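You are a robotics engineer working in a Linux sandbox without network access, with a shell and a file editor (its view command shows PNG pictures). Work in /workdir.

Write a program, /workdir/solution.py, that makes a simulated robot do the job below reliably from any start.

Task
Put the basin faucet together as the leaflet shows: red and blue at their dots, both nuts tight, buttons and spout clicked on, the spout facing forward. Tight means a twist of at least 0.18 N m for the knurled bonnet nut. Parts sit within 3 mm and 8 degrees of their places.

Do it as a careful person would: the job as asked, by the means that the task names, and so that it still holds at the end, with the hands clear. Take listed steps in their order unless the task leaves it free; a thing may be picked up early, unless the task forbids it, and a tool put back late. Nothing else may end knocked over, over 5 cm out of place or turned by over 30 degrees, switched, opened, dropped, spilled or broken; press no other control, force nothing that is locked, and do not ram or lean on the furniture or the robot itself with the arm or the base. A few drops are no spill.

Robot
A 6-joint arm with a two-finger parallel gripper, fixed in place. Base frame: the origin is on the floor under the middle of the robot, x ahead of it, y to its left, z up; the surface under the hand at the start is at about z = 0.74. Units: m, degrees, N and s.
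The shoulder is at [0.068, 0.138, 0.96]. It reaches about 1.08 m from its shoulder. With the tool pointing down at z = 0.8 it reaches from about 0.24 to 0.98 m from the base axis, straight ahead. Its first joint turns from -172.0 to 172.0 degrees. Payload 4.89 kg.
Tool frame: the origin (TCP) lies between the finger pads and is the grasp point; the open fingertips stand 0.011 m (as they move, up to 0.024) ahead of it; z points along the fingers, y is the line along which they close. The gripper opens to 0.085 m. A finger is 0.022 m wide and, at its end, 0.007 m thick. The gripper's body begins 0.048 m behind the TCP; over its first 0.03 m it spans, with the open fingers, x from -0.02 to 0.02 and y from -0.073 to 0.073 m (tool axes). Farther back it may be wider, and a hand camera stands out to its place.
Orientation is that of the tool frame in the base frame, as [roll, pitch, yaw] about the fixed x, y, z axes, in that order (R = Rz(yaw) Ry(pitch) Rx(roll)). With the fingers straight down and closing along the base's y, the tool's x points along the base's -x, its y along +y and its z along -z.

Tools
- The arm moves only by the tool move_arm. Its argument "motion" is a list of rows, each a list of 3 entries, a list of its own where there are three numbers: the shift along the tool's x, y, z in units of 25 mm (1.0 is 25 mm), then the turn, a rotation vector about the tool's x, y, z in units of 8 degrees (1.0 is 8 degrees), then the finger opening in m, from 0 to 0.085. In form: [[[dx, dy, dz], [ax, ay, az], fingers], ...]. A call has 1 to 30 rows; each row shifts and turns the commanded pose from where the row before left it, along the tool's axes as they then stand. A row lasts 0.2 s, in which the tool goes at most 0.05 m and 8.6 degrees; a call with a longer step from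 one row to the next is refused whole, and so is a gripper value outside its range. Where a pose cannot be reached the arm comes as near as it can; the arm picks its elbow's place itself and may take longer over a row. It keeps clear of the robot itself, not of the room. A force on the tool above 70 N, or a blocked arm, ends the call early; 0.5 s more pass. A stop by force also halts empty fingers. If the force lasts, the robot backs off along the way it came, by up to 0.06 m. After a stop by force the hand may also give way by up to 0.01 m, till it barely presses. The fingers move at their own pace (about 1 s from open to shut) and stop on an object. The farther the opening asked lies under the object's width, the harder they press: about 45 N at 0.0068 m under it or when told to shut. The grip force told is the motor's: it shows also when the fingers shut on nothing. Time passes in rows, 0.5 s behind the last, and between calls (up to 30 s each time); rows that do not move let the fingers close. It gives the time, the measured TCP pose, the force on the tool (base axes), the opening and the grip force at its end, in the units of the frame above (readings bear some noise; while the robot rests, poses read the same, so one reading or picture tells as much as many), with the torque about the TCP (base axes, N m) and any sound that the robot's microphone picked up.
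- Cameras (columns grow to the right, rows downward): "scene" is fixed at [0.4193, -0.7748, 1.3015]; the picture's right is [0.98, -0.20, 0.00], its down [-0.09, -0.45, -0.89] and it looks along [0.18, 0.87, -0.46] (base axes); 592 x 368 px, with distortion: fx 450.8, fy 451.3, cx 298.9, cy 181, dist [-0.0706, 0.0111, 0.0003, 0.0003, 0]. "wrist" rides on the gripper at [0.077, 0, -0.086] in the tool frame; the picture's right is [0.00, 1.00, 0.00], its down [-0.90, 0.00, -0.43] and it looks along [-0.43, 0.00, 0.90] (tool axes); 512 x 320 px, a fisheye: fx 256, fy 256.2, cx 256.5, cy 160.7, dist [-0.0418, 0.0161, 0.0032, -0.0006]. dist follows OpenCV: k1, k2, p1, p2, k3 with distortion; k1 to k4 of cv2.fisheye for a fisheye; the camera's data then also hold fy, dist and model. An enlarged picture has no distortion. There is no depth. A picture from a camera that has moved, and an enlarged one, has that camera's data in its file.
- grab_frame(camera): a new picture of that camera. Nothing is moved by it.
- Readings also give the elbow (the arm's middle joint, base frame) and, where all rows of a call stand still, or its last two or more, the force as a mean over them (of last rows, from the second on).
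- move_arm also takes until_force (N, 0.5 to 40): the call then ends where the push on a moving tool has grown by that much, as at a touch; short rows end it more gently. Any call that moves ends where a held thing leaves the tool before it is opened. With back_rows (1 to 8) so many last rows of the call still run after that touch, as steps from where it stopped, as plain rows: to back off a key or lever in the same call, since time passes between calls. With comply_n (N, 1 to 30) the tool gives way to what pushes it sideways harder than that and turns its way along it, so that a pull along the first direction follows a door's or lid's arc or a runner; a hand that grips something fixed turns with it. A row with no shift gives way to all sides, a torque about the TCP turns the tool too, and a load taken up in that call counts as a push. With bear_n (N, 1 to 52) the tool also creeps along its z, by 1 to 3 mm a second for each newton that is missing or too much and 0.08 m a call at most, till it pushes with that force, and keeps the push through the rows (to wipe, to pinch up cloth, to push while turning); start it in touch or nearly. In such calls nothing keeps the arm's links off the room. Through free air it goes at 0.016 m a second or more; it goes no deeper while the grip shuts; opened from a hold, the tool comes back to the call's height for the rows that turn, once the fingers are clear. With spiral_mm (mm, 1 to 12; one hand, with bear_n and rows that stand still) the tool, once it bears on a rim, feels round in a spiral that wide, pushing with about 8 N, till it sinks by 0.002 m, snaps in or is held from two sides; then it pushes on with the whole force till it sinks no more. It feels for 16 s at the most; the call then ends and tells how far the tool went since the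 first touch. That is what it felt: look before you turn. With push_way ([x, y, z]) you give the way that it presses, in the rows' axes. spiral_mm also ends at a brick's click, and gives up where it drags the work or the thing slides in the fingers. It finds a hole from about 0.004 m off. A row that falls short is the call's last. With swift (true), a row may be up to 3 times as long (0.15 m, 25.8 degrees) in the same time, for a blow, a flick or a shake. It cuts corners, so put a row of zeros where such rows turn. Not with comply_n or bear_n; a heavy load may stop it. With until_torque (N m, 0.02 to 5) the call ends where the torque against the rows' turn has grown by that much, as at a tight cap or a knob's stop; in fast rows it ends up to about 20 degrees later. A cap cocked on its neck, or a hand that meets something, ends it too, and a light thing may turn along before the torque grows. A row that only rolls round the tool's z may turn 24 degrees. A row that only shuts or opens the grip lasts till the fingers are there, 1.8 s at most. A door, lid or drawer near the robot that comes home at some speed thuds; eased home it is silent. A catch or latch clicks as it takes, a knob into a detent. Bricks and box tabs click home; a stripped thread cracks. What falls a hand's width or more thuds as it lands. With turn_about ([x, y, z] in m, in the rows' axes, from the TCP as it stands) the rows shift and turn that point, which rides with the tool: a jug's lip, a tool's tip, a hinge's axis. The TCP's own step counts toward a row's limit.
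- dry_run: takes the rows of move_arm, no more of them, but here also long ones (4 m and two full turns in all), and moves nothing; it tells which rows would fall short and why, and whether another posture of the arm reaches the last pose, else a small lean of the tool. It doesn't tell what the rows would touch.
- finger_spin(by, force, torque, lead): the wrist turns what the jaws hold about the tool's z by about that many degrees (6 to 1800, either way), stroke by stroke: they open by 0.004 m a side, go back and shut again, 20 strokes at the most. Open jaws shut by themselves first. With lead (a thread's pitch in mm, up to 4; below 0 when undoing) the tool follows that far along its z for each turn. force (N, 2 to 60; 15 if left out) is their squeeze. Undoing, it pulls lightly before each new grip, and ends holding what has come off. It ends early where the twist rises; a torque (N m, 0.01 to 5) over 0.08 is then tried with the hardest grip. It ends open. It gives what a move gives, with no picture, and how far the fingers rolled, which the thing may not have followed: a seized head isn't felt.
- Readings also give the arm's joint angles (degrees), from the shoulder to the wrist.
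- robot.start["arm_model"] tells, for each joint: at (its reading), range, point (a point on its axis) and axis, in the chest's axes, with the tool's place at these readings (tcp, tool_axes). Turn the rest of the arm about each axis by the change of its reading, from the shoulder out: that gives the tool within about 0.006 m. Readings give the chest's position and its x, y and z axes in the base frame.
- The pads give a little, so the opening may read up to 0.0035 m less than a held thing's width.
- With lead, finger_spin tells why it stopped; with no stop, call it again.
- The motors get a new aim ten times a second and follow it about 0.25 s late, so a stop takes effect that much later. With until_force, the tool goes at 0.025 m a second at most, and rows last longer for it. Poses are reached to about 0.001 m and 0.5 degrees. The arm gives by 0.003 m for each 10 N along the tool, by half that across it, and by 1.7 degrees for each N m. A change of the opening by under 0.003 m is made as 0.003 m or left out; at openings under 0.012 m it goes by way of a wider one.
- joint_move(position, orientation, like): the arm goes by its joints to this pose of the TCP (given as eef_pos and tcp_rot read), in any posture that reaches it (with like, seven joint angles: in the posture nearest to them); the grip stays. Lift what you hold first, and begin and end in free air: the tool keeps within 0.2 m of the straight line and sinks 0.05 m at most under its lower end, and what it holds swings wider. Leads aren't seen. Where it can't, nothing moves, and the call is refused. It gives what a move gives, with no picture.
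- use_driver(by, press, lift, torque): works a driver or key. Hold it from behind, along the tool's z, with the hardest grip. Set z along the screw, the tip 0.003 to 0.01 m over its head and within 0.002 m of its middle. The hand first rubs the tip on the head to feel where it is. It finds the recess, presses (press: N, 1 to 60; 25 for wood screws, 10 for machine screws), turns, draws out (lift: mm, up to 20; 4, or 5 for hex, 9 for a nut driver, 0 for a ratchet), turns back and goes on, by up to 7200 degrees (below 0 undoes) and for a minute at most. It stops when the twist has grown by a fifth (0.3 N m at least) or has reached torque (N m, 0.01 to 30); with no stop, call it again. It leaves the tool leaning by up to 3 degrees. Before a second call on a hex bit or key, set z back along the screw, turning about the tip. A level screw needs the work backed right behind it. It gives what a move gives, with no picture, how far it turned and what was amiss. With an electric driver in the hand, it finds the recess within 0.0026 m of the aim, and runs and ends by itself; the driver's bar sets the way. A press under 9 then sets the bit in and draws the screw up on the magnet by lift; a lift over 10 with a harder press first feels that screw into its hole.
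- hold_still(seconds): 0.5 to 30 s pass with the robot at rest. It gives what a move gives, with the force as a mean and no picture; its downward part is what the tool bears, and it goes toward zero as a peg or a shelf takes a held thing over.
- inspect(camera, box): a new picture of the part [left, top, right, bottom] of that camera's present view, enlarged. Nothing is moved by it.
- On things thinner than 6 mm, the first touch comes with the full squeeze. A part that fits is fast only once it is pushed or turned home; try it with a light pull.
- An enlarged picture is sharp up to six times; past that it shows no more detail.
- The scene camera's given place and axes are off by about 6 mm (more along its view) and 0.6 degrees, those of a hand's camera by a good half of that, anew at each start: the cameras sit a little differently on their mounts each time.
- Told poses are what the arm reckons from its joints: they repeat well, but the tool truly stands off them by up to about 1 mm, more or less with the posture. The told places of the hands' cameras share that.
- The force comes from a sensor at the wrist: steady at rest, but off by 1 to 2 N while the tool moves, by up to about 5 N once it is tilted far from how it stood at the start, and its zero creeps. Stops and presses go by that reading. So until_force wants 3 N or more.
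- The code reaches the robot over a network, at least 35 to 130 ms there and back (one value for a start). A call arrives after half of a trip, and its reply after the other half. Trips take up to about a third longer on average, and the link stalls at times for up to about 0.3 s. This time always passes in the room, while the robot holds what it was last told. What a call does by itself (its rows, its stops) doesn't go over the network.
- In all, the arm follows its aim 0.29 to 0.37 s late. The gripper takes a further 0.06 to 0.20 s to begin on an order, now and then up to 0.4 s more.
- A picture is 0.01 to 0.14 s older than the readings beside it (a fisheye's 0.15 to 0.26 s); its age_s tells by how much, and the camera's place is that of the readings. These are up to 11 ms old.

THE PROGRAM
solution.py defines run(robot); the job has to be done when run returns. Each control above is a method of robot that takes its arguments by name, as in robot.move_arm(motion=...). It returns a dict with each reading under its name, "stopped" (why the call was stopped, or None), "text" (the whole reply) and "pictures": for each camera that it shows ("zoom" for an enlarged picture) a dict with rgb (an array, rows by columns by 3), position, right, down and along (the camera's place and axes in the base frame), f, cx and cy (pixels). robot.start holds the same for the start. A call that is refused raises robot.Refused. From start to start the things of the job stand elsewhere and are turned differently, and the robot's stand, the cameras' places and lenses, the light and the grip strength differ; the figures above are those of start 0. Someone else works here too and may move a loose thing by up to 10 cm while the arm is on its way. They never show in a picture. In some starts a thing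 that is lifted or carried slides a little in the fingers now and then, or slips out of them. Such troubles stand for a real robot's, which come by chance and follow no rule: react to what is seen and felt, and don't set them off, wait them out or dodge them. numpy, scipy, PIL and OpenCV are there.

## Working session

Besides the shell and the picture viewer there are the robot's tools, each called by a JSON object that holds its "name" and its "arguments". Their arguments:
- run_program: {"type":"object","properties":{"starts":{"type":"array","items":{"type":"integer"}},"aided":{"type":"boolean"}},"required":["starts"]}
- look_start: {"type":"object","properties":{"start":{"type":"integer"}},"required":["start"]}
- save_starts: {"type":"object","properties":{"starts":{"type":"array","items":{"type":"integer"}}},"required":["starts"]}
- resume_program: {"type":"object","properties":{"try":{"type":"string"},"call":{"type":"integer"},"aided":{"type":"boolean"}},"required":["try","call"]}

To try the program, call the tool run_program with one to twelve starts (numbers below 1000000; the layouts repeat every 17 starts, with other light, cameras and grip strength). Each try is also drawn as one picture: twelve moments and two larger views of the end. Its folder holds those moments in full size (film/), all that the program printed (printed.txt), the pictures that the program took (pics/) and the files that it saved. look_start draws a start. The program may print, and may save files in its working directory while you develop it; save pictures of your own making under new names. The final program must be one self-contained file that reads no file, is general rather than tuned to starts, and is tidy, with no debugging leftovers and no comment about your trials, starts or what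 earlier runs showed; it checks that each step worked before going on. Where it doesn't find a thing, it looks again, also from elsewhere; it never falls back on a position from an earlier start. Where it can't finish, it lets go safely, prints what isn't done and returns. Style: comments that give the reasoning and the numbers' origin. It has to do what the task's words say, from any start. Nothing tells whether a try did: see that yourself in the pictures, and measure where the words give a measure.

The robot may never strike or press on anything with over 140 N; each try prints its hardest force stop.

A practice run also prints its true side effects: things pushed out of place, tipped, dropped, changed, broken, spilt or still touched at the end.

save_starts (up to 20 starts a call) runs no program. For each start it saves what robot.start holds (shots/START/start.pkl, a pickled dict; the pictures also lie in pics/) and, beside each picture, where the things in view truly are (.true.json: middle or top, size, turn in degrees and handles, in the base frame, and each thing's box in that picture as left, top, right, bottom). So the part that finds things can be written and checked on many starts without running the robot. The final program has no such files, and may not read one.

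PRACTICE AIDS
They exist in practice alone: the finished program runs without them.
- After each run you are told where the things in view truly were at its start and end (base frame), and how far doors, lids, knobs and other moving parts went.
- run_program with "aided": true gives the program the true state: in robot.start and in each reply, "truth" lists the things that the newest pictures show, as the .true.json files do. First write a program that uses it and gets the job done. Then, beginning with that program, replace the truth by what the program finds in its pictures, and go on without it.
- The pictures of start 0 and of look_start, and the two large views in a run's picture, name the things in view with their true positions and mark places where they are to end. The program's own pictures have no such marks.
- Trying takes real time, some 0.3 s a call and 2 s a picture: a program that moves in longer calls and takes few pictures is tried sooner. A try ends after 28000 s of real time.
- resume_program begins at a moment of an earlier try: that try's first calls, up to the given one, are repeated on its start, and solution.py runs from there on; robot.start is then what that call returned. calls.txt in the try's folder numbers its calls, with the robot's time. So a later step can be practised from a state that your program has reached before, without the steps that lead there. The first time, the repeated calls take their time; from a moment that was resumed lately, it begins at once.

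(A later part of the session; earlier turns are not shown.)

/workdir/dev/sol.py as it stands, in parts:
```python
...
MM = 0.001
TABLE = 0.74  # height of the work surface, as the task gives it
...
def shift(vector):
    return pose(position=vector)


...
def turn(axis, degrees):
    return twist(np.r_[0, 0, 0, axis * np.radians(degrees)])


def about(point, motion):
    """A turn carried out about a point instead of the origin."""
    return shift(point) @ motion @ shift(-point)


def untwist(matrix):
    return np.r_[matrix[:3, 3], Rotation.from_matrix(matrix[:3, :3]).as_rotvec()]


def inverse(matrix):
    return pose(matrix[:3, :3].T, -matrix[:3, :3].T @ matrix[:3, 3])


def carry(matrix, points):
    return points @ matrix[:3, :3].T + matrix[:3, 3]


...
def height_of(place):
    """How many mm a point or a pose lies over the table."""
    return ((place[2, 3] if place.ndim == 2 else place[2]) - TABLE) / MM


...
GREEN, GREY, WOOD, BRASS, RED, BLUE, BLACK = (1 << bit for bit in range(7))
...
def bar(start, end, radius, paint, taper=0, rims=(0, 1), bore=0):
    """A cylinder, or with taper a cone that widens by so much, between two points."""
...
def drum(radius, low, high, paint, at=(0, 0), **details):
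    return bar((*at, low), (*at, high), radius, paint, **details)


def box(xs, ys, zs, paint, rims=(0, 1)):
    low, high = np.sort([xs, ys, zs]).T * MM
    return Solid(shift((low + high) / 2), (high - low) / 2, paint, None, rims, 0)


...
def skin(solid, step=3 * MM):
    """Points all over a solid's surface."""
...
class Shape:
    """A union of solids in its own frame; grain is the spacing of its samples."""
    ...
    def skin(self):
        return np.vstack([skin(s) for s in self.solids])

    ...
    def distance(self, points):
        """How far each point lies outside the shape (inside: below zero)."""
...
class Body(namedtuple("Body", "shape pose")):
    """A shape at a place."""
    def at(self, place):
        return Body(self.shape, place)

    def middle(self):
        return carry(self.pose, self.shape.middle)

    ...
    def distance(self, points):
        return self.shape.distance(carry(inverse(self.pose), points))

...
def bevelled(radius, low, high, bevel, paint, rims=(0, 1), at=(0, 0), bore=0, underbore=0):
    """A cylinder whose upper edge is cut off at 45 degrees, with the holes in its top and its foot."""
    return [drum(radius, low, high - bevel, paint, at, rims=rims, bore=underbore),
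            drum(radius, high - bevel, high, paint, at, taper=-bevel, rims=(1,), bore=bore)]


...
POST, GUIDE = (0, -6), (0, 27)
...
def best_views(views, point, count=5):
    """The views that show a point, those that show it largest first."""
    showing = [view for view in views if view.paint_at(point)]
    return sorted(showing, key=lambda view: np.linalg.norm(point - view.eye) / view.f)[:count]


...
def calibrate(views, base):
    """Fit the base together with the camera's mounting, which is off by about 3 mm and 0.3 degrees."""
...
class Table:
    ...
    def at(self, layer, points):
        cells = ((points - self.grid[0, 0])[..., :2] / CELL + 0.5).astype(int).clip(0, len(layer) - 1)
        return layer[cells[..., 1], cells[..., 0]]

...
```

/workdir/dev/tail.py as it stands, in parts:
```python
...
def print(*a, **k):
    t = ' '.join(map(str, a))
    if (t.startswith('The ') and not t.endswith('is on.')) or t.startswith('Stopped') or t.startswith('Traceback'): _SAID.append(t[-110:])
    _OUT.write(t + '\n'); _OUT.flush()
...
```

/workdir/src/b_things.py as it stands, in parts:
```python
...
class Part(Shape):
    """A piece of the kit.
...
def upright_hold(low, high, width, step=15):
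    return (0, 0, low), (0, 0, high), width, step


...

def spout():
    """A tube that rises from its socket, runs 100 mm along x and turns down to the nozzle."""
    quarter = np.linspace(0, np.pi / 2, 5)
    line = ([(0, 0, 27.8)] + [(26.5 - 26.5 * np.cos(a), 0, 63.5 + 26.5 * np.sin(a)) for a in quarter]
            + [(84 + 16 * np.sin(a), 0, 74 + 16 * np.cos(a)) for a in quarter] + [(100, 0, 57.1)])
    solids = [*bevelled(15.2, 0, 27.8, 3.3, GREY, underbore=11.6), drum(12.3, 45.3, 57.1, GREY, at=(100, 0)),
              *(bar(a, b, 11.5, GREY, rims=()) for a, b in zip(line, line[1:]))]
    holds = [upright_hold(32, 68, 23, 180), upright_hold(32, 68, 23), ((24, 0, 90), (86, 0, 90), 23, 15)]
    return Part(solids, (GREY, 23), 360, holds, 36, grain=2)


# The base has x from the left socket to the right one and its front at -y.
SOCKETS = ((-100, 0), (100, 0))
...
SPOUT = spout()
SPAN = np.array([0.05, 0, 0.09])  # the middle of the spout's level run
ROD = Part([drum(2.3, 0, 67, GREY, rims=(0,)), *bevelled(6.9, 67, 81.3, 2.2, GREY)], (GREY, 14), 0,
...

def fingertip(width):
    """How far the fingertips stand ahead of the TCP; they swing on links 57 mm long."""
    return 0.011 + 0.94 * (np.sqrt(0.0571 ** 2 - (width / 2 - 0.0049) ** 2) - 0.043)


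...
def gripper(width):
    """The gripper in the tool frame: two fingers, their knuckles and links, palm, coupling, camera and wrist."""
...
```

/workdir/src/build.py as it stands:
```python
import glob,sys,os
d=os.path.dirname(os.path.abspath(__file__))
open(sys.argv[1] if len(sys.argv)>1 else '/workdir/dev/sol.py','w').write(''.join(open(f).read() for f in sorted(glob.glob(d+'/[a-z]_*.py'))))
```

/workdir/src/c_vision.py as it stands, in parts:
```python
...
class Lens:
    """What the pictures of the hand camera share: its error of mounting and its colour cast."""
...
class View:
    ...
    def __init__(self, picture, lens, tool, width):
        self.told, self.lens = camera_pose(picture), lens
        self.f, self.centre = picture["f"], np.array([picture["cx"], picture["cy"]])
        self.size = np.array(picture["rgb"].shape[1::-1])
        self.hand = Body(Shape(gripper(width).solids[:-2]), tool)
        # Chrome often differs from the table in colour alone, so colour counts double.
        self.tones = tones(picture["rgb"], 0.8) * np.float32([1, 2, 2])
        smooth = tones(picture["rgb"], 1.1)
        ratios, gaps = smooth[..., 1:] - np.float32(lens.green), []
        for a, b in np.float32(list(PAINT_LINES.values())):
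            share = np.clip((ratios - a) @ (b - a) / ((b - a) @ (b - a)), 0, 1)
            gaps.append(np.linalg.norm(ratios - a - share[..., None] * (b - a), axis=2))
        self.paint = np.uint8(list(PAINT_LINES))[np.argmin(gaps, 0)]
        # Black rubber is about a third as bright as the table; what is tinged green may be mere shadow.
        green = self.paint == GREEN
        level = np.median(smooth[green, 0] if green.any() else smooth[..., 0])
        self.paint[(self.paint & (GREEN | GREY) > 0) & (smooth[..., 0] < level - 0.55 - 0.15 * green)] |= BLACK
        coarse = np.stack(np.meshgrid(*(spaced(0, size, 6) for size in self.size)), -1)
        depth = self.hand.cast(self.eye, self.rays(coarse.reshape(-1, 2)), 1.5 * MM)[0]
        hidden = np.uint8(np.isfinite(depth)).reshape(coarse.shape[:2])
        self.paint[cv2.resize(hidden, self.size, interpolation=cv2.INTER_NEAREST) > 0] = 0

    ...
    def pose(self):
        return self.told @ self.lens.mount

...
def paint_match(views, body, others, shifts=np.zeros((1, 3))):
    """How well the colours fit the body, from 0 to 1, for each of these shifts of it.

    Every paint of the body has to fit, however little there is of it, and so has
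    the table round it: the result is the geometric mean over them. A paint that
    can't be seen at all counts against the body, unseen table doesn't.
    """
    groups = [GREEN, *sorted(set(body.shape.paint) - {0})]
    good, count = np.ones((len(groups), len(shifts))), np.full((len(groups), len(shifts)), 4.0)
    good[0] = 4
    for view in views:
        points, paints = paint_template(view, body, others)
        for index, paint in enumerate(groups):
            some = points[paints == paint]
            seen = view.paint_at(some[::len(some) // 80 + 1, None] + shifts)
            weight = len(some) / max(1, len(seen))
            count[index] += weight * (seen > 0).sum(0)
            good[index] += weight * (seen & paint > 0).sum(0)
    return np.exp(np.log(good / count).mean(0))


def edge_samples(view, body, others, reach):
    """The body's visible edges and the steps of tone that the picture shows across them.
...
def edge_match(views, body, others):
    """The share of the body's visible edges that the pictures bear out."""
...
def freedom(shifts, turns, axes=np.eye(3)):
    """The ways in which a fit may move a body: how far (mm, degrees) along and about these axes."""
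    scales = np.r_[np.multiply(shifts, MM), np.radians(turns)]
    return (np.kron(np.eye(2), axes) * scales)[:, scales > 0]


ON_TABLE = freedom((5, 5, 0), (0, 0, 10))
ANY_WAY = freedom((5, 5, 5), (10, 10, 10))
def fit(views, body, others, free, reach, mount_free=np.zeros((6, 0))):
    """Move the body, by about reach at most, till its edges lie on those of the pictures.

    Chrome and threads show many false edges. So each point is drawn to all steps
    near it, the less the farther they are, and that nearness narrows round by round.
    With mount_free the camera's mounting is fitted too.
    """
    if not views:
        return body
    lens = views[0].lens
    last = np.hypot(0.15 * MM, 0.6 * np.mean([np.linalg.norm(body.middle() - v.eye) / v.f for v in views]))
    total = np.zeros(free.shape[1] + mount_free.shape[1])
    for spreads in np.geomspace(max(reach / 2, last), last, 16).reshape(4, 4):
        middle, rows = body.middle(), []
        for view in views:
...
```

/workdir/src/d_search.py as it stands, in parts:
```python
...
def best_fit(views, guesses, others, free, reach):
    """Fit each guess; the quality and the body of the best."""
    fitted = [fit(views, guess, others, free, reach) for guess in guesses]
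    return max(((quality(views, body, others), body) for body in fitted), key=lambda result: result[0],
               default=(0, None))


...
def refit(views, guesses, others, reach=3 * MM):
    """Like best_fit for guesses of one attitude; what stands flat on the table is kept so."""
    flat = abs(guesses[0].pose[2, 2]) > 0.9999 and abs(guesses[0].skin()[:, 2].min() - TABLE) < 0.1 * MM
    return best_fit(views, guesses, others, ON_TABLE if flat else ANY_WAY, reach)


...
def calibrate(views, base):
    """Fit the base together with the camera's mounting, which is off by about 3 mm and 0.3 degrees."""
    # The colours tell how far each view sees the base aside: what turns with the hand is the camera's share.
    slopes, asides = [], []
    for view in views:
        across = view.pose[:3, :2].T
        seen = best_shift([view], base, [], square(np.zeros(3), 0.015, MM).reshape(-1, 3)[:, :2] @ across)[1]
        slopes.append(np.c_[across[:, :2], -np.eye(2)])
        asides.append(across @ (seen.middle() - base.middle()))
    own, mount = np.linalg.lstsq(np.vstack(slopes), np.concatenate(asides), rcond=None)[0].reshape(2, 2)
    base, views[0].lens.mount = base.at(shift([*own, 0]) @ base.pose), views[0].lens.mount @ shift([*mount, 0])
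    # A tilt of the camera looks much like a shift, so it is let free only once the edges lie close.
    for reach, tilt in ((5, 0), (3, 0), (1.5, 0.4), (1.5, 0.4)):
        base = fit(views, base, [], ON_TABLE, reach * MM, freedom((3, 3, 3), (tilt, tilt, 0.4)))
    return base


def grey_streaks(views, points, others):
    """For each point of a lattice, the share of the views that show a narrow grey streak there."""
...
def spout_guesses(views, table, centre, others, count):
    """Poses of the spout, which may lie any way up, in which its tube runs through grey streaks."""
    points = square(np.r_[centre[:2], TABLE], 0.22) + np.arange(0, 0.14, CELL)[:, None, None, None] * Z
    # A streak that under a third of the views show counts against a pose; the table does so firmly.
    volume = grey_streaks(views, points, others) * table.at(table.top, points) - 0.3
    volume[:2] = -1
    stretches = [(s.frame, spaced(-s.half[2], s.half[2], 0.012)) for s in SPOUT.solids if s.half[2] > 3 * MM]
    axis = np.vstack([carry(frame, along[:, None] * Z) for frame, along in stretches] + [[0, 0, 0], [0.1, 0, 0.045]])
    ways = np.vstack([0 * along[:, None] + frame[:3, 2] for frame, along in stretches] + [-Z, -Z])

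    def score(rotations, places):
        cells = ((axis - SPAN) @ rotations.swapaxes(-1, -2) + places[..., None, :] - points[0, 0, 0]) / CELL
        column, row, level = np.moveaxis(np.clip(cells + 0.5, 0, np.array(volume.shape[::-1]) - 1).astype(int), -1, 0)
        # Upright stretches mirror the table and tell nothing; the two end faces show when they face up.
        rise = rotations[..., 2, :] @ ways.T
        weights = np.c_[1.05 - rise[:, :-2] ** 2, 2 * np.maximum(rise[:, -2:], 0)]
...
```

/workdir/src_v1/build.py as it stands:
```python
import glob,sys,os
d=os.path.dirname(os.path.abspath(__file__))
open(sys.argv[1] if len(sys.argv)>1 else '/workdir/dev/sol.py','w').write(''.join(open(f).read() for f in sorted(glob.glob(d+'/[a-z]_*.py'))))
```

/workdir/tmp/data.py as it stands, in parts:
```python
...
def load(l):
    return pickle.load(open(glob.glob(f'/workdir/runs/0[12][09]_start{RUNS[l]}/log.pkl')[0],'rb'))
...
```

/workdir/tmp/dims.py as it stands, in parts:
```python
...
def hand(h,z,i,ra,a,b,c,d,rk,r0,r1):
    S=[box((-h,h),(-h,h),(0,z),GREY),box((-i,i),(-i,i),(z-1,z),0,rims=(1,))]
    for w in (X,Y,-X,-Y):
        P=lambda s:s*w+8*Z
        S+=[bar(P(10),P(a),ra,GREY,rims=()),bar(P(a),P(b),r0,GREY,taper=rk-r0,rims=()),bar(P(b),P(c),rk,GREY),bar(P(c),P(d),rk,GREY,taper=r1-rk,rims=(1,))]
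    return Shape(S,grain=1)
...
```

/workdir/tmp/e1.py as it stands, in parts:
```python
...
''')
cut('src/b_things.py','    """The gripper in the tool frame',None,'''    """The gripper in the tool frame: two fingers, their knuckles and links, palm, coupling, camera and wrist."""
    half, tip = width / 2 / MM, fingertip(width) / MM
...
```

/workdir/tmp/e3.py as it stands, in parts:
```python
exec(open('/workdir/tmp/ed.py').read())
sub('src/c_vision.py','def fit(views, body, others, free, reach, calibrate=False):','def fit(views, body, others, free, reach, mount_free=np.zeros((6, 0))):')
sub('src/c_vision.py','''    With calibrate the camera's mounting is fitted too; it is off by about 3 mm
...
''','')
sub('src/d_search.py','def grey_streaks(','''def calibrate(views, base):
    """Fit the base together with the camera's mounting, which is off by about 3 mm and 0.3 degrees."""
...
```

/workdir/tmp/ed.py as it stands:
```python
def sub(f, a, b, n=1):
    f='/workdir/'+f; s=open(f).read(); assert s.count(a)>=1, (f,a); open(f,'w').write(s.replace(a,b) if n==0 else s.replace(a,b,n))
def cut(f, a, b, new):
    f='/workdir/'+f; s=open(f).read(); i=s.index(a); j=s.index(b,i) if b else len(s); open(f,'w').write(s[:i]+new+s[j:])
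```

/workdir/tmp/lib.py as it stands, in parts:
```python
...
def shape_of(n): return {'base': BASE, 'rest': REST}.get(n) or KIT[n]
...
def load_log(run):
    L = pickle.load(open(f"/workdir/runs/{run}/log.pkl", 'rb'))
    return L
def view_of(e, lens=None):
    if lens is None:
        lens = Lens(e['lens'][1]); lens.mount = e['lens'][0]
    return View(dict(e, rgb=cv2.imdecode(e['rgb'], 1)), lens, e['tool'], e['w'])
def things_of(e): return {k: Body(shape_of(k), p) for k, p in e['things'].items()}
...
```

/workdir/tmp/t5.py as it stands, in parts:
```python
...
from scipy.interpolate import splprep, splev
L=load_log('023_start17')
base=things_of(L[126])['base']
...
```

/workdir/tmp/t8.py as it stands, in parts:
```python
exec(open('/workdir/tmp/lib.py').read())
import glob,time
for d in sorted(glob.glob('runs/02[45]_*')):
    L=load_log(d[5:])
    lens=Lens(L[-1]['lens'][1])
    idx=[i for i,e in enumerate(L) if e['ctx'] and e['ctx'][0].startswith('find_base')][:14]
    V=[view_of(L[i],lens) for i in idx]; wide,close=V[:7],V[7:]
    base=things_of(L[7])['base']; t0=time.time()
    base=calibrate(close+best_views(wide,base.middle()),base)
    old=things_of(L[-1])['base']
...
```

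```bash
cd /workdir; cat > tmp/e4.py <<'E'
exec(open('/workdir/tmp/ed.py').read())
sub('src/c_vision.py','''        for view in views:
            points, across, offsets, strength = edge_samples(view, body, others, 2.5 * spreads[0])
            moved = np.c_[across, np.cross(points - middle, across)] @ free
''','''        pads = [(view, Body(PADS, view.hand.pose)) for view in views[:3] if mount_free.size]
        for view, subject in [(view, body) for view in views] + pads:
            points, across, offsets, strength = edge_samples(view, subject, others, 2.5 * spreads[0])
            moved = np.c_[across, np.cross(points - middle, across)] @ free * (subject is body)
''')
sub('src/c_vision.py',"    With mount_free the camera's mounting is fitted too.\n","    With mount_free the camera's mounting is fitted too, on the body and on the\n    open pads: only things at two distances tell a tilt of it from a shift.\n")
sub('src/c_vision.py',"Shape(gripper(width).solids[:-2])","Shape(gripper(round(width + 0.002, 3)).solids[:-2])")
sub('src/b_things.py',"def fingertip(width):",'''PADS = Shape([box((-10.6, 10.6), (side * 42.5, side * 44.2), (-25.7, 11.7), 0) for side in (-1, 1)], grain=1)


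def fingertip(width):''')
cut('src/d_search.py',"    # A tilt of the camera looks","    return base\n\n\ndef grey","""    for reach in (5 * MM, 3 * MM, 1.5 * MM):
        base = fit(views, base, [], ON_TABLE, reach, freedom((3, 3, 3), (0.4, 0.4, 0.4)))
""")
E
python3 tmp/e4.py; python3 tmp/t8.py
```

```text
170 0.70 [-1.98  0.67  4.49  2.02 -5.59 -2.35] vs old [0.   0.03] 1s
171 0.72 [ 0.11 -0.63  1.56  0.22 -2.04 -4.45] vs old [ 0.03 -0.01] 1s
172 0.68 [ 0.26 -0.47 -3.09  3.46 -8.27  5.7 ] vs old [ 0.   -0.01] 1s
173 0.67 [-0.95 -1.64 -8.32 -1.2  -1.43 -3.65] vs old [0.05 0.03] 1s
174 0.65 [-1.65 -2.74 -2.74  8.09  4.72 -3.89] vs old [ 0.02 -0.01] 1s
175 0.68 [-1.39 -0.7   1.28 -2.06  1.49 -4.97] vs old [-0.01  0.02] 1s
176 0.62 [1.11 0.35 0.42 2.14 3.55 1.36] vs old [-0.01 -0.02] 1s
177 0.65 [-0.99 -3.26  0.37  3.07  7.52  4.55] vs old [-3.85 -1.77] 1s
178 0.65 [-0.35 -2.67  0.95  1.37  3.04 -0.45] vs old [ 0.   -0.02] 1s
179 0.63 [ 0.08 -2.31 10.21 10.2   1.63  3.95] vs old [ 0.17 -0.04] 1s
180 0.63 [ 1.47 -1.91 -2.16 -2.14  3.51 -2.13] vs old [0.03 0.02] 1s
181 0.65 [-4.98 -1.32 -0.51 -6.13 -1.27 -0.24] vs old [ 0.01 -0.02] 1s
182 0.68 [-1.62  0.13  1.68 -2.39 -0.32 -2.43] vs old [-0.01 -0.01] 1s
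183 0.65 [-2.02 -0.34 -2.87  2.22 -0.79  2.32] vs old [0.03 0.  ] 1s
184 0.67 [-3.32  1.18  3.74 -4.19  3.04 -3.17] vs old [-0.03 -0.02] 1s
185 0.71 [0.04 1.71 1.11 4.4  5.15 2.31] vs old [-0.   -0.01] 1s
186 0.67 [ 0.74  0.04 -3.95  7.62 10.23 -1.61] vs old [-0.01 -0.02] 1s
```

```bash
cd /workdir; cat > tmp/spd.py <<'E'
import glob,time
def spout_data():
    if os.path.exists('/workdir/tmp/spd.pkl'): R=pickle.load(open('/workdir/tmp/spd.pkl','rb'))
    else:
        R=[]
        for d in sorted(glob.glob('/workdir/runs/02[45]_*')):
            L=load_log(d.split('/')[-1]); lens=Lens(L[-1]['lens'][1])
            idx=[i for i,e in enumerate(L) if e['ctx'] and e['ctx'][0].startswith('find_base')][:14]
            V=[view_of(L[i],lens) for i in idx]; base=things_of(L[7])['base']
            base=calibrate(V[7:]+best_views(V[:7],base.middle()),base)
            S=pickle.load(open(d+'/state_spout.pkl','rb'))
            R.append(dict(name=d[-3:],E=L[-6:],mount=lens.mount,green=lens.green,things=S['things']|{'base':base.pose},table=S['table'],truth=L[-1]['truth']['faucet spout'][0]))
        pickle.dump(R,open('/workdir/tmp/spd.pkl','wb'))
    for r in R:
        lens=Lens(r['green']); lens.mount=r['mount']; r['V']=[view_of(e,lens) for e in r['E']]
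        r['others']=[Body(shape_of(k),p) for k,p in r['things'].items() if k!='spout']
    return R
E
cat > tmp/t12.py <<'E'
exec(open('/workdir/tmp/lib.py').read()); exec(open('/workdir/tmp/spd.py').read())
R=spout_data()
def spout2(H,r,R1,R2,reach,sock,bev,rs,n0,n1,rn):
    quarter = np.linspace(0, np.pi / 2, 5)
    line = ([(0, 0, sock)] + [(R1 - R1 * np.cos(a), 0, H-R1 + R1 * np.sin(a)) for a in quarter]
            + [(reach-R2 + R2 * np.sin(a), 0, H-R2 + R2 * np.cos(a)) for a in quarter] + [(reach, 0, n1)])
    return Shape([*bevelled(rs, 0, sock, bev, GREY, underbore=11.6), drum(rn, n0,n1, GREY, at=(reach, 0)),
              *(bar(a, b, r, GREY, rims=()) for a, b in zip(line, line[1:]))],grain=2)
p=dict(H=86.5,r=11,R1=26.5,R2=19,reach=98,sock=27.8,bev=3.3,rs=15.2,n0=45.3,n1=57.1,rn=12.3)
L=load_log('023_start17'); seat=things_of(L[126])['base'].pose@shift(np.r_[POST,43]*MM)@turn(Z,-90)
MV=[view_of(e) for e in L[123:132]]
poses=[r['things']['spout'] for r in R]
def total(p):
    S=spout2(**p); return np.mean([edge_match(r['V'],Body(S,q),r['others']) for r,q in zip(R,poses)])
for it in range(4):
    S=spout2(**p)
    poses=[fit(r['V'],Body(S,q),r['others'],ANY_WAY,(5 if it==0 else 2)*MM).pose for r,q in zip(R,poses)]
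    E=np.array([(carry(q,np.array([.0485,0,.052]))-r['truth']['centre'])*1e3 for r,q in zip(R,poses)])
    m=fit(MV,Body(S,seat),[],ANY_WAY,3*MM)
    print(it,{k:round(v,1) for k,v in p.items()},round(total(p),3),'err mean',E.mean(0),'std',E.std(0),'local',np.mean([e@q[:3,:3] for e,q in zip(E,poses)],0),'mounted',untwist(inverse(seat)@m.pose)*[1e3,1e3,1e3,57,57,57],flush=True)
    for k in p:
        step=1.5 if k in('R1','R2') else 0.5
        a,b,c=[total(p|{k:p[k]+d}) for d in (-step,0,step)]
        p[k]+=np.clip(step*(a-c)/(2*min(a-2*b+c,-1e-6)),-1.5*step,1.5*step)
E
timeout 560 python3 tmp/t12.py
```

```text
0 {'H': 86.5, 'r': 11, 'R1': 26.5, 'R2': 19, 'reach': 98, 'sock': 27.8, 'bev': 3.3, 'rs': 15.2, 'n0': 45.3, 'n1': 57.1, 'rn': 12.3} 0.48 err mean [ 0.28  0.02 -0.85] std [0.69 0.49 0.76] local [ 0.07 -0.69  0.49] mounted [ 0.71 -0.29 -0.45 -0.12 -0.82  0.63]
1 {'H': np.float64(87.0), 'r': np.float64(11.1), 'R1': np.float64(25.5), 'R2': np.float64(16.8), 'reach': np.float64(97.8), 'sock': np.float64(27.2), 'bev': np.float64(3.2), 'rs': np.float64(14.8), 'n0': np.float64(44.8), 'n1': np.float64(56.6), 'rn': np.float64(12.1)} 0.551 err mean [ 0.4  -0.29 -0.87] std [0.67 0.68 0.59] local [ 0.02 -0.67  0.8 ] mounted [ 0.7  -0.28 -0.82  0.04 -0.58  0.77]
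2 {'H': np.float64(87.4), 'r': np.float64(11.3), 'R1': np.float64(25.6), 'R2': np.float64(15.7), 'reach': np.float64(97.8), 'sock': np.float64(27.0), 'bev': np.float64(3.2), 'rs': np.float64(14.8), 'n0': np.float64(44.0), 'n1': np.float64(56.3), 'rn': np.float64(12.0)} 0.589 err mean [ 0.4  -0.3  -0.86] std [0.68 0.68 0.58] local [ 0.01 -0.65  0.85] mounted [ 0.67 -0.18 -0.99  0.22 -0.52  0.87]
3 {'H': np.float64(87.5), 'r': np.float64(11.3), 'R1': np.float64(25.7), 'R2': np.float64(15.7), 'reach': np.float64(97.8), 'sock': np.float64(27.0), 'bev': np.float64(3.2), 'rs': np.float64(14.8), 'n0': np.float64(43.9), 'n1': np.float64(55.5), 'rn': np.float64(12.1)} 0.597 err mean [ 0.39 -0.29 -0.86] std [0.68 0.68 0.55] local [ 0.02 -0.64  0.84] mounted [ 0.76 -0.14 -1.1   0.23 -0.66  0.85]
```

```bash
cd /workdir; cat > tmp/e5.py <<'E'
exec(open('/workdir/tmp/ed.py').read())
cut('src/b_things.py','def spout():','# The base has x','''def spout():
    """A tube that rises from its socket, runs 98 mm along x and turns down to the nozzle."""
    quarter = np.linspace(0, np.pi / 2, 5)
    line = ([(0, 0, 26.8)] + [(25.7 - 25.7 * np.cos(a), 0, 61.5 + 25.7 * np.sin(a)) for a in quarter]
            + [(82.1 + 15.7 * np.sin(a), 0, 71.5 + 15.7 * np.cos(a)) for a in quarter] + [(97.8, 0, 55.3)])
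    solids = [*bevelled(14.8, 0, 26.8, 3.2, GREY, underbore=11.6), drum(12.1, 43.7, 55.3, GREY, at=(97.8, 0)),
              *(bar(a, b, 11.3, GREY, rims=()) for a, b in zip(line, line[1:]))]
    holds = [upright_hold(31, 66, 22.6, 180), upright_hold(31, 66, 22.6), ((23, 0, 87.2), (84, 0, 87.2), 22.6, 15)]
    return Part(solids, (GREY, 23), 360, holds, 36, grain=2)


''')
sub('src/b_things.py','SPAN = np.array([0.05, 0, 0.09])','SPAN = np.array([0.049, 0, 0.087])')
sub('src/d_search.py','[[0, 0, 0], [0.1, 0, 0.045]]','[[0, 0, 0], [0.098, 0, 0.044]]')
E
grep -c "97.8" src/b_things.py || python3 tmp/e5.py; cat > tmp/t13.py <<'E'
exec(open('/workdir/tmp/lib.py').read()); exec(open('/workdir/tmp/spd.py').read())
R=spout_data()
for r in R:
    V,O=r['V'],r['others']; t0=time.time()
    q,b=refit(V,[Body(SPOUT,r['things']['spout'])],O,6*MM)
    sk=b.skin()
    alt=[]
    for flip,swing in itertools.product((0,180),range(0,360,30)):
        if (flip,swing)==(0,0): continue
        g=b.at(b.pose@about(SPAN,turn(Z,flip)@turn(X,swing)))
        if abs(g.skin()[:,2].min()-TABLE)>0.03: continue
        g=fit(V,g,O,ANY_WAY,12*MM); s,g=best_fit(V,[g],O,ANY_WAY,4*MM)
        if abs(g.skin()-sk).max()>0.008: alt.append((round(s,2),round(height_of(g.skin()[g.skin()[:,2].argmin()])),round(min(o.distance(g.skin()).min() for o in O)*1e3)))
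    print(r['name'],f"q {q:.2f} paint {paint_match(V,b,O)[0]:.2f}",((carry(b.pose,np.array([.0485,0,.052]))-r['truth']['centre'])*1e3).round(1),'low',round(sk[:,2].min()*1e3-740,1),'pen',round(min(o.distance(sk).min() for o in O)*1e3,1),'alt',[tuple(map(float,a)) for a in sorted(alt)[::-1][:2]],flush=True)
E
timeout 560 python3 tmp/t13.py
```

```text
0
170 q 0.75 paint 0.85 [-0.   0.3 -0.1] low -0.7 pen 0.2 alt [(0.58, 13.0, -9.0), (0.47, 1.0, 1.0)]
171 q 0.80 paint 1.00 [ 1.2 -2.  -1.4] low -0.9 pen 0.0 alt [(0.51, 6.0, 0.0), (0.49, -12.0, 0.0)]
172 q 0.77 paint 0.96 [-0.9 -0.4 -0.7] low -0.5 pen 0.1 alt [(0.49, 2.0, 0.0), (0.44, 8.0, -3.0)]
173 q 0.73 paint 0.96 [ 0.1 -0.1  0.6] low 0.3 pen -0.1 alt [(0.64, -31.0, -6.0), (0.58, -31.0, -6.0)]
174 q 0.76 paint 0.98 [ 0.3  0.9 -0.9] low -0.7 pen 0.6 alt [(0.54, -16.0, -6.0), (0.46, 0.0, 15.0)]
175 q 0.78 paint 0.99 [ 0.5  0.  -0.5] low -0.8 pen 0.1 alt [(0.51, 1.0, -6.0), (0.47, 10.0, -2.0)]
176 q 0.72 paint 1.00 [-0.1  0.6 -0.6] low -1.3 pen 0.1 alt [(0.47, -30.0, -2.0), (0.43, 15.0, 0.0)]
177 q 0.77 paint 0.98 [ 1.5 -0.6 -0.4] low -0.8 pen -2.3 alt [(0.52, -3.0, -6.0), (0.46, -5.0, 9.0)]
178 q 0.75 paint 0.97 [ 0.  -1.3 -1. ] low -0.7 pen -0.5 alt [(0.59, -20.0, -10.0), (0.59, -21.0, -6.0)]
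179 q 0.75 paint 1.00 [ 1.4  0.6 -1.8] low -1.9 pen -0.2 alt [(0.54, -4.0, -15.0), (0.52, -17.0, -6.0)]
180 q 0.73 paint 1.00 [ 0.5 -0.6 -1. ] low -1.8 pen -0.4 alt [(0.46, -4.0, 14.0), (0.46, -5.0, -5.0)]
181 q 0.73 paint 1.00 [-0.3 -1.  -1.2] low -1.4 pen 4.1 alt [(0.49, -7.0, 6.0), (0.45, -4.0, 7.0)]
182 q 0.78 paint 0.98 [-1.   0.4 -1.8] low -1.0 pen -0.9 alt [(0.45, -5.0, -1.0), (0.43, -3.0, -1.0)]
183 q 0.73 paint 0.98 [ 1.1 -0.1 -0.3] low -1.3 pen -0.3 alt [(0.47, -6.0, -8.0), (0.44, 7.0, 2.0)]
184 q 0.79 paint 0.94 [ 0.9 -1.3 -0.8] low -0.7 pen 1.6 alt [(0.51, 0.0, 1.0), (0.48, -3.0, 0.0)]
185 q 0.79 paint 1.00 [ 1.8 -0.3 -1.7] low -1.1 pen -0.1 alt [(0.52, -4.0, 36.0), (0.48, -3.0, 31.0)]
186 q 0.78 paint 0.98 [ 0.3 -0.9 -1. ] low -0.3 pen 0.1 alt [(0.53, -19.0, -6.0), (0.48, -3.0, 0.0)]
```

```bash
cd /workdir; for f in runs/02[123]_*/printed.txt; do grep -v "^ *$" $f | grep -B3 -A7 "left the tool" | grep -q "slipped" && { echo "== $f"; grep -v "^ *$" $f | grep -B2 "slipped" | cut -c1-170; }; done | head -70; grep -n "left the tool" runs/023_start21/calls.txt | head -3 | cut -c1-300
```

```text
== runs/022_start7/printed.txt
 267.6 #138 p40 close_on:cold cartridge ->  [-0.37  0.   63.7 ] axis[  0.    0.  -57.3] <cartridge [412.02 583.59  30.  ] up1.00 yaw132 err[-1.  -0.4  0. ]>
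            !! move_arm None stopped in row 7: the held thing left the tool; the commanded pose is now the measured one
The cold cartridge: it slipped out of the fingers.
--
 970.9 #377 p88  feel:14 -> False held@[-100.32    0.16  128.35] F[ 0.4 -0.3  0.2] w0.0568 g38.5  
            !! move_arm None stopped in row 15: the held thing left the tool; the commanded pose is now the measured one
The hot handle: it slipped out of the fingers.
== runs/023_start21/printed.txt
 566.8 #289 p74  close_on:hot nut ->  [-0.26  0.   24.3 ] axis[  0.    0.  -57.3] <nut [722.72 326.8    7.7 ] up1.00 yaw-0 err[-0.3 -0.2 -0.3]>
            !! move_arm None stopped in row 13: the held thing left the tool; the commanded pose is now the measured one
The hot nut: it slipped out of the fingers.
--
 845.1 #436 p106  close_on:hot nut ->  [ 0.27  0.   24.5 ] axis[  0.    0.  -57.3] <nut [726.8  319.14   7.7 ] up1.00 yaw0 err[-0.2  0.1 -0.3]>
            !! move_arm None stopped in row 9: the held thing left the tool; the commanded pose is now the measured one
The hot nut: it slipped out of the fingers.
--
1173.3 #613 p143  feel:12 -> False tip 102.6 F[-0.1  0.4 -1.2] w0.0543 g0.1  
Stopped: the hot nut could not be put on. Not done: spout, lift rod, hot cover, cold cover, hot nut, cold nut, hot button, cold button, seal, hot handle, cold handle
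The hot nut: it could not be brought into a good grip.; The hot nut: it slipped out of the fingers.; The hot nut: it could not be brought into a good grip.; The hot nut: 
== runs/023_start35/printed.txt
 905.3 #344 p86 close_on:cold handle ->  [ 0.09  0.   21.9 ] axis[  0.    0.  -57.3] <handle [812.66 457.91   7.7 ] up1.00 yaw50 err[-0.3 -0.1 -0.3]>
            !! move_arm None stopped in row 13: the held thing left the tool; the commanded pose is now the measured one
The cold handle: it slipped out of the fingers.
--
The spout: there is no way to take hold of it.
Stopped: the spout could not be put on. Not done: spout, lift rod
The cold handle: it slipped out of the fingers.; The seal: it does not sit right.; The seal: it does not sit right.; The spout: it is no longer where it was seen.; The sp
```

```bash
cd /workdir; grep -v "^ *$" runs/022_start1/printed.txt | grep -B7 -A6 "check_held (0.692" | cut -c1-200; grep -v "^ *$" runs/023_start19/printed.txt | grep -B4 -A3 "check_held (0.335" | cut -c1-200;  grep -v "^ *$" runs/023_start17/printed.txt | sed -n '/==== hot nut/,/==== hot cover/p' | grep -v "fit " | cut -c1-180 | head -50
```

```text
            fit refit (0.667,<handle [812.15 457.81   7.7 ] up1.00 yaw50 err[-0.8 -0.2 -0.3]>)
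 853.8 #332 p81 confirm:hot handle -> True <handle [812.15 457.81   7.7 ] up1.00 yaw50 err[-0.8 -0.2 -0.3]>
 853.8 #332 p81 plan:hot handle -> Plan(0.15 w0.075 work [ 0.   0.  21.5] z[ 0.  0. -1.]) 
            fit close_on (0.749,<handle [813.23 458.1    7.7 ] up1.00 yaw50 err[ 0.2  0.1 -0.3]>)
 861.8 #336 p82  feel:7 -> False tip 7.3 F[0.1 0.6 0.6] w0.0752 g0.1  
 863.9 #337 p82 close_on:hot handle ->  [-0.14  0.   22.2 ] axis[  0.    0.  -57.3] <handle [812.24 457.65   7.7 ] up1.00 yaw50 err[-0.8 -0.4 -0.3]>
 867.2 #338 p82 feel:14 -> False held@[280.55 -86.28  49.6 ] F[ 0.   0.6 -0.9] w0.0569 g23.6  
            fit check_held (0.692,<handle [458.24 620.25 111.05] up1.00 yaw78 err[-0.8 -2.7  4.1]>)
            fit check_held (0.811,<handle [458.7  622.26 107.45] up1.00 yaw78 err[-0.3 -0.7  0.4]>)
 873.6 #341 p83 check_held: ->  [-0.03 -0.16 26.05] axis[ -1.73   0.   -57.27] <handle [458.7  622.26 107.45] up1.00 yaw78 err[-0.3 -0.7  0.4]>
 878.8 #343 p83 feel:4,0.002 -> True held@[-100.23   -0.65   89.36] F[ 0.   0.6 -0.4] w0.0569 g22.9  in row 10: the force on the tool changed b
 879.7 #344 p83 feel:15 -> False held@[-100.23   -0.65   89.36] F[-0.3  0.4 -0.3] w0.0569 g23.3  
            !! move_arm None stopped in row 10: it sank and bears again, or is held from two sides; the commanded pose is now the measured one
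 887.8 #345 p83 bear:10 ->  held@[-100.08   -0.13   73.67] F[-1.8  1.3 -0.5] w0.0569 g23.7  in row 10: it sank and bears again, or is 
            fit close_on (0.933,<nut [-50.55 489.23   7.7 ] up1.00 yaw0 err[ 0.5  0.2 -0.3]>)
 753.5 #354 p85   feel:7 -> False tip 3.5 F[ 0.3 -0.1  1.5] w0.0544 g0.0  
 755.6 #355 p85  close_on:hot nut ->  [ 0.05  0.   23.5 ] axis[  0.    0.  -57.3] <nut [-50.39 489.73   7.7 ] up1.00 yaw-0 err[ 0.6  0.7 -0.3]>
 759.2 #356 p85  feel:14 -> False held@[-494.26  -83.52   49.2 ] F[ 0.3 -0.2 -0.7] w0.0352 g25.6  
            fit check_held (0.335,<nut [-50.47 489.92  31.1 ] up1.00 yaw-0 err[-0.5 -0.1 11.1]>)
            fit check_held (0.846,<nut [-49.99 490.2   19.92] up1.00 yaw-0 err[ 0.   0.2 -0.1]>)
 762.4 #359 p86  check_held: ->  [ 0.54 -0.01 34.78] axis[ -0.34   0.03 -57.3 ] <nut [-49.99 490.2   19.92] up1.00 yaw-0 err[ 0.   0.2 -0.1]>
 767.8 #361 p86  feel:4,0.002 -> True held@[-494.8   -83.78    0.62] F[ 0.2 -0.3  0.8] w0.0352 g26.0  in row 15: the force on the tool changed b
==== hot nut #154 cpu 80
 336.8 #160 p44 confirm:hot nut -> True <nut [724.83  -1.48   7.7 ] up1.00 yaw-0 err[ 0.8  1.5 -0.3]>
 336.8 #160 p44 plan:hot nut -> Plan(0.65 w0.054 work [ 0.    0.   25.78] z[ 0.  0. -1.]) 
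 350.5 #164 p45  feel:7 -> False tip 6.4 F[-0.1 -0.2 -0.2] w0.0543 g0.0  
 352.4 #165 p45 close_on:hot nut ->  [-0.18  0.   26.4 ] axis[  0.    0.  -57.3] <nut [724.73  -1.48   7.7 ] up1.00 yaw0 err[ 0.7  1.5 -0.3]>
 355.7 #166 p45 feel:14 -> False held@[222.67  26.78  49.8 ] F[ 0.1 -0.2 -1.6] w0.0356 g23.6  
 361.6 #169 p46 check_held: ->  [-0.22  0.13 26.4 ] axis[ -0.   -0.  -57.3] <nut [634.35 309.21 111.3 ] up1.00 yaw41 err[-0.6  1.2 -0.7]>
 369.6 #171 p46 feel:4,0.002 -> True held@[-99.86   0.03  49.7 ] F[ 0.5 -0.5  0.1] w0.0352 g22.6  in row 29: the force on the tool changed b
            spin [0.6345, 0.3089, 0.8115] 990.0 None None
            spin [0.6344, 0.3086, 0.811] 83.0 the twist at the wrist rose to the torque asked for None
 464.2 #174 p46  feel:12 -> False tip 100.3 F[ 0.  -0.1 -1.3] w0.0536 g0.0  
 464.2 #174 p46 screw_down:hot nut ->  tip 100.3 F[ 0.  -0.1 -1.3] w0.0536 g0.0  
 479.2 #183 p49 sits:hot nut -> True [-0.4  -0.4   0.66 -1.2   0.14 -0.03]
The hot nut is on.
==== cold nut #183 cpu 88
 489.9 #189 p51 confirm:cold nut -> True <nut [488.84 528.69   7.7 ] up1.00 yaw0 err[-1.2  1.7 -0.3]>
 489.9 #189 p51 plan:cold nut -> Plan(0.64 w0.054 work [ 0.    0.   25.78] z[ 0.  0. -1.]) 
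 502.9 #193 p52  feel:7 -> False tip 4.9 F[-0.1  0.3  0.1] w0.0543 g0.0  
 504.8 #194 p52 close_on:cold nut ->  [-0.06  0.   25.  ] axis[  0.    0.  -57.3] <nut [488.82 528.67   7.7 ] up1.00 yaw-0 err[-1.2  1.7 -0.3]>
 508.1 #195 p52 feel:14 -> False held@[-344.15  -98.31   49.4 ] F[ 0.1  0.4 -1.7] w0.0356 g24.1  
 515.2 #198 p53 check_held: ->  [-3.9   0.02 28.53] axis[ 18.55   0.09 -54.21] <nut [675.34 112.58 106.36] up0.95 yaw-49 err[ 1.3 -0.4 -3.6]>
 523.0 #200 p53 feel:4,0.002 -> True held@[99.36 -0.99 56.13] F[ 0.3  0.  -1. ] w0.0356 g23.4  in row 26: the force on the tool changed b
            !! move_arm None stopped in row 10: it sank and bears again, or is held from two sides; the commanded pose is now the measured one
 527.4 #201 p53 bear:10 ->  held@[100.56  -0.09  45.55] F[ 0.7 -0.4  1.1] w0.0352 g22.6  in row 10: it sank and bears again, or is 
 528.3 #202 p53 unload: ->  held@[100.56  -0.09  45.55] F[ 0.7 -0.2 -0.4] w0.0352 g22.2  
 529.6 #203 p53 feel:4,0.002 -> True held@[100.56  -0.09  45.55] F[ 0.3  0.1 -0.2] w0.0352 g22.2  in row 2: the force on the tool changed by
            spin [0.6785, 0.1095, 0.8136] 1.0 the twist at the wrist rose to the torque asked for None
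 546.7 #205 p53  feel:12 -> False tip 99.8 F[ 0.2  0.1 -1.2] w0.0528 g0.1  
 546.7 #205 p53 screw_down:cold nut ->  tip 99.8 F[ 0.2  0.1 -1.2] w0.0528 g0.1  
 563.4 #214 p56 sits:cold nut -> False [ 0.66 -1.13  5.09 -1.31 -0.68  0.04]
The cold nut: it does not sit right.
 574.8 #220 p58 confirm:cold nut -> True <nut [673.06 113.09  58.37] up1.00 yaw-168 err[-0.9  1.1  1.4]>
 574.8 #220 p58  plan:cold nut -> Plan(0.79 w0.054 work [ 0.    0.   25.78] z[ 0.  0. -1.]) 
 584.1 #224 p59   feel:7 -> False tip 57.2 F[-0.3  0.2 -0.4] w0.0543 g0.1  
 586.0 #225 p59  close_on:cold nut ->  [ 0.46  0.   26.83] axis[  0.    0.  -57.3] <nut [673.54 112.19  58.38] up1.00 yaw-168 err[-0.5  0.2  1.4]>
 587.2 #226 p59  feel:4,0.002 -> True held@[101.12  -0.75  50.68] F[ 0.2 -0.4 -0.2] w0.0364 g24.3  in row 3: the force on the tool changed by
            spin [0.6744, 0.1125, 0.8146] 1027.0 the twist at the wrist rose to the torque asked for None
 667.9 #228 p59  feel:12 -> False tip 103.7 F[-0.1 -0.1 -1.2] w0.0543 g0.1  
 667.9 #228 p59 screw_down:cold nut ->  tip 103.7 F[-0.1 -0.1 -1.2] w0.0543 g0.1  
 682.6 #237 p62 sits:cold nut -> True [-0.13 -0.17  0.3  -0.83  0.09 -0.02]
The cold nut is on.
==== hot cover #237 cpu 99
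```

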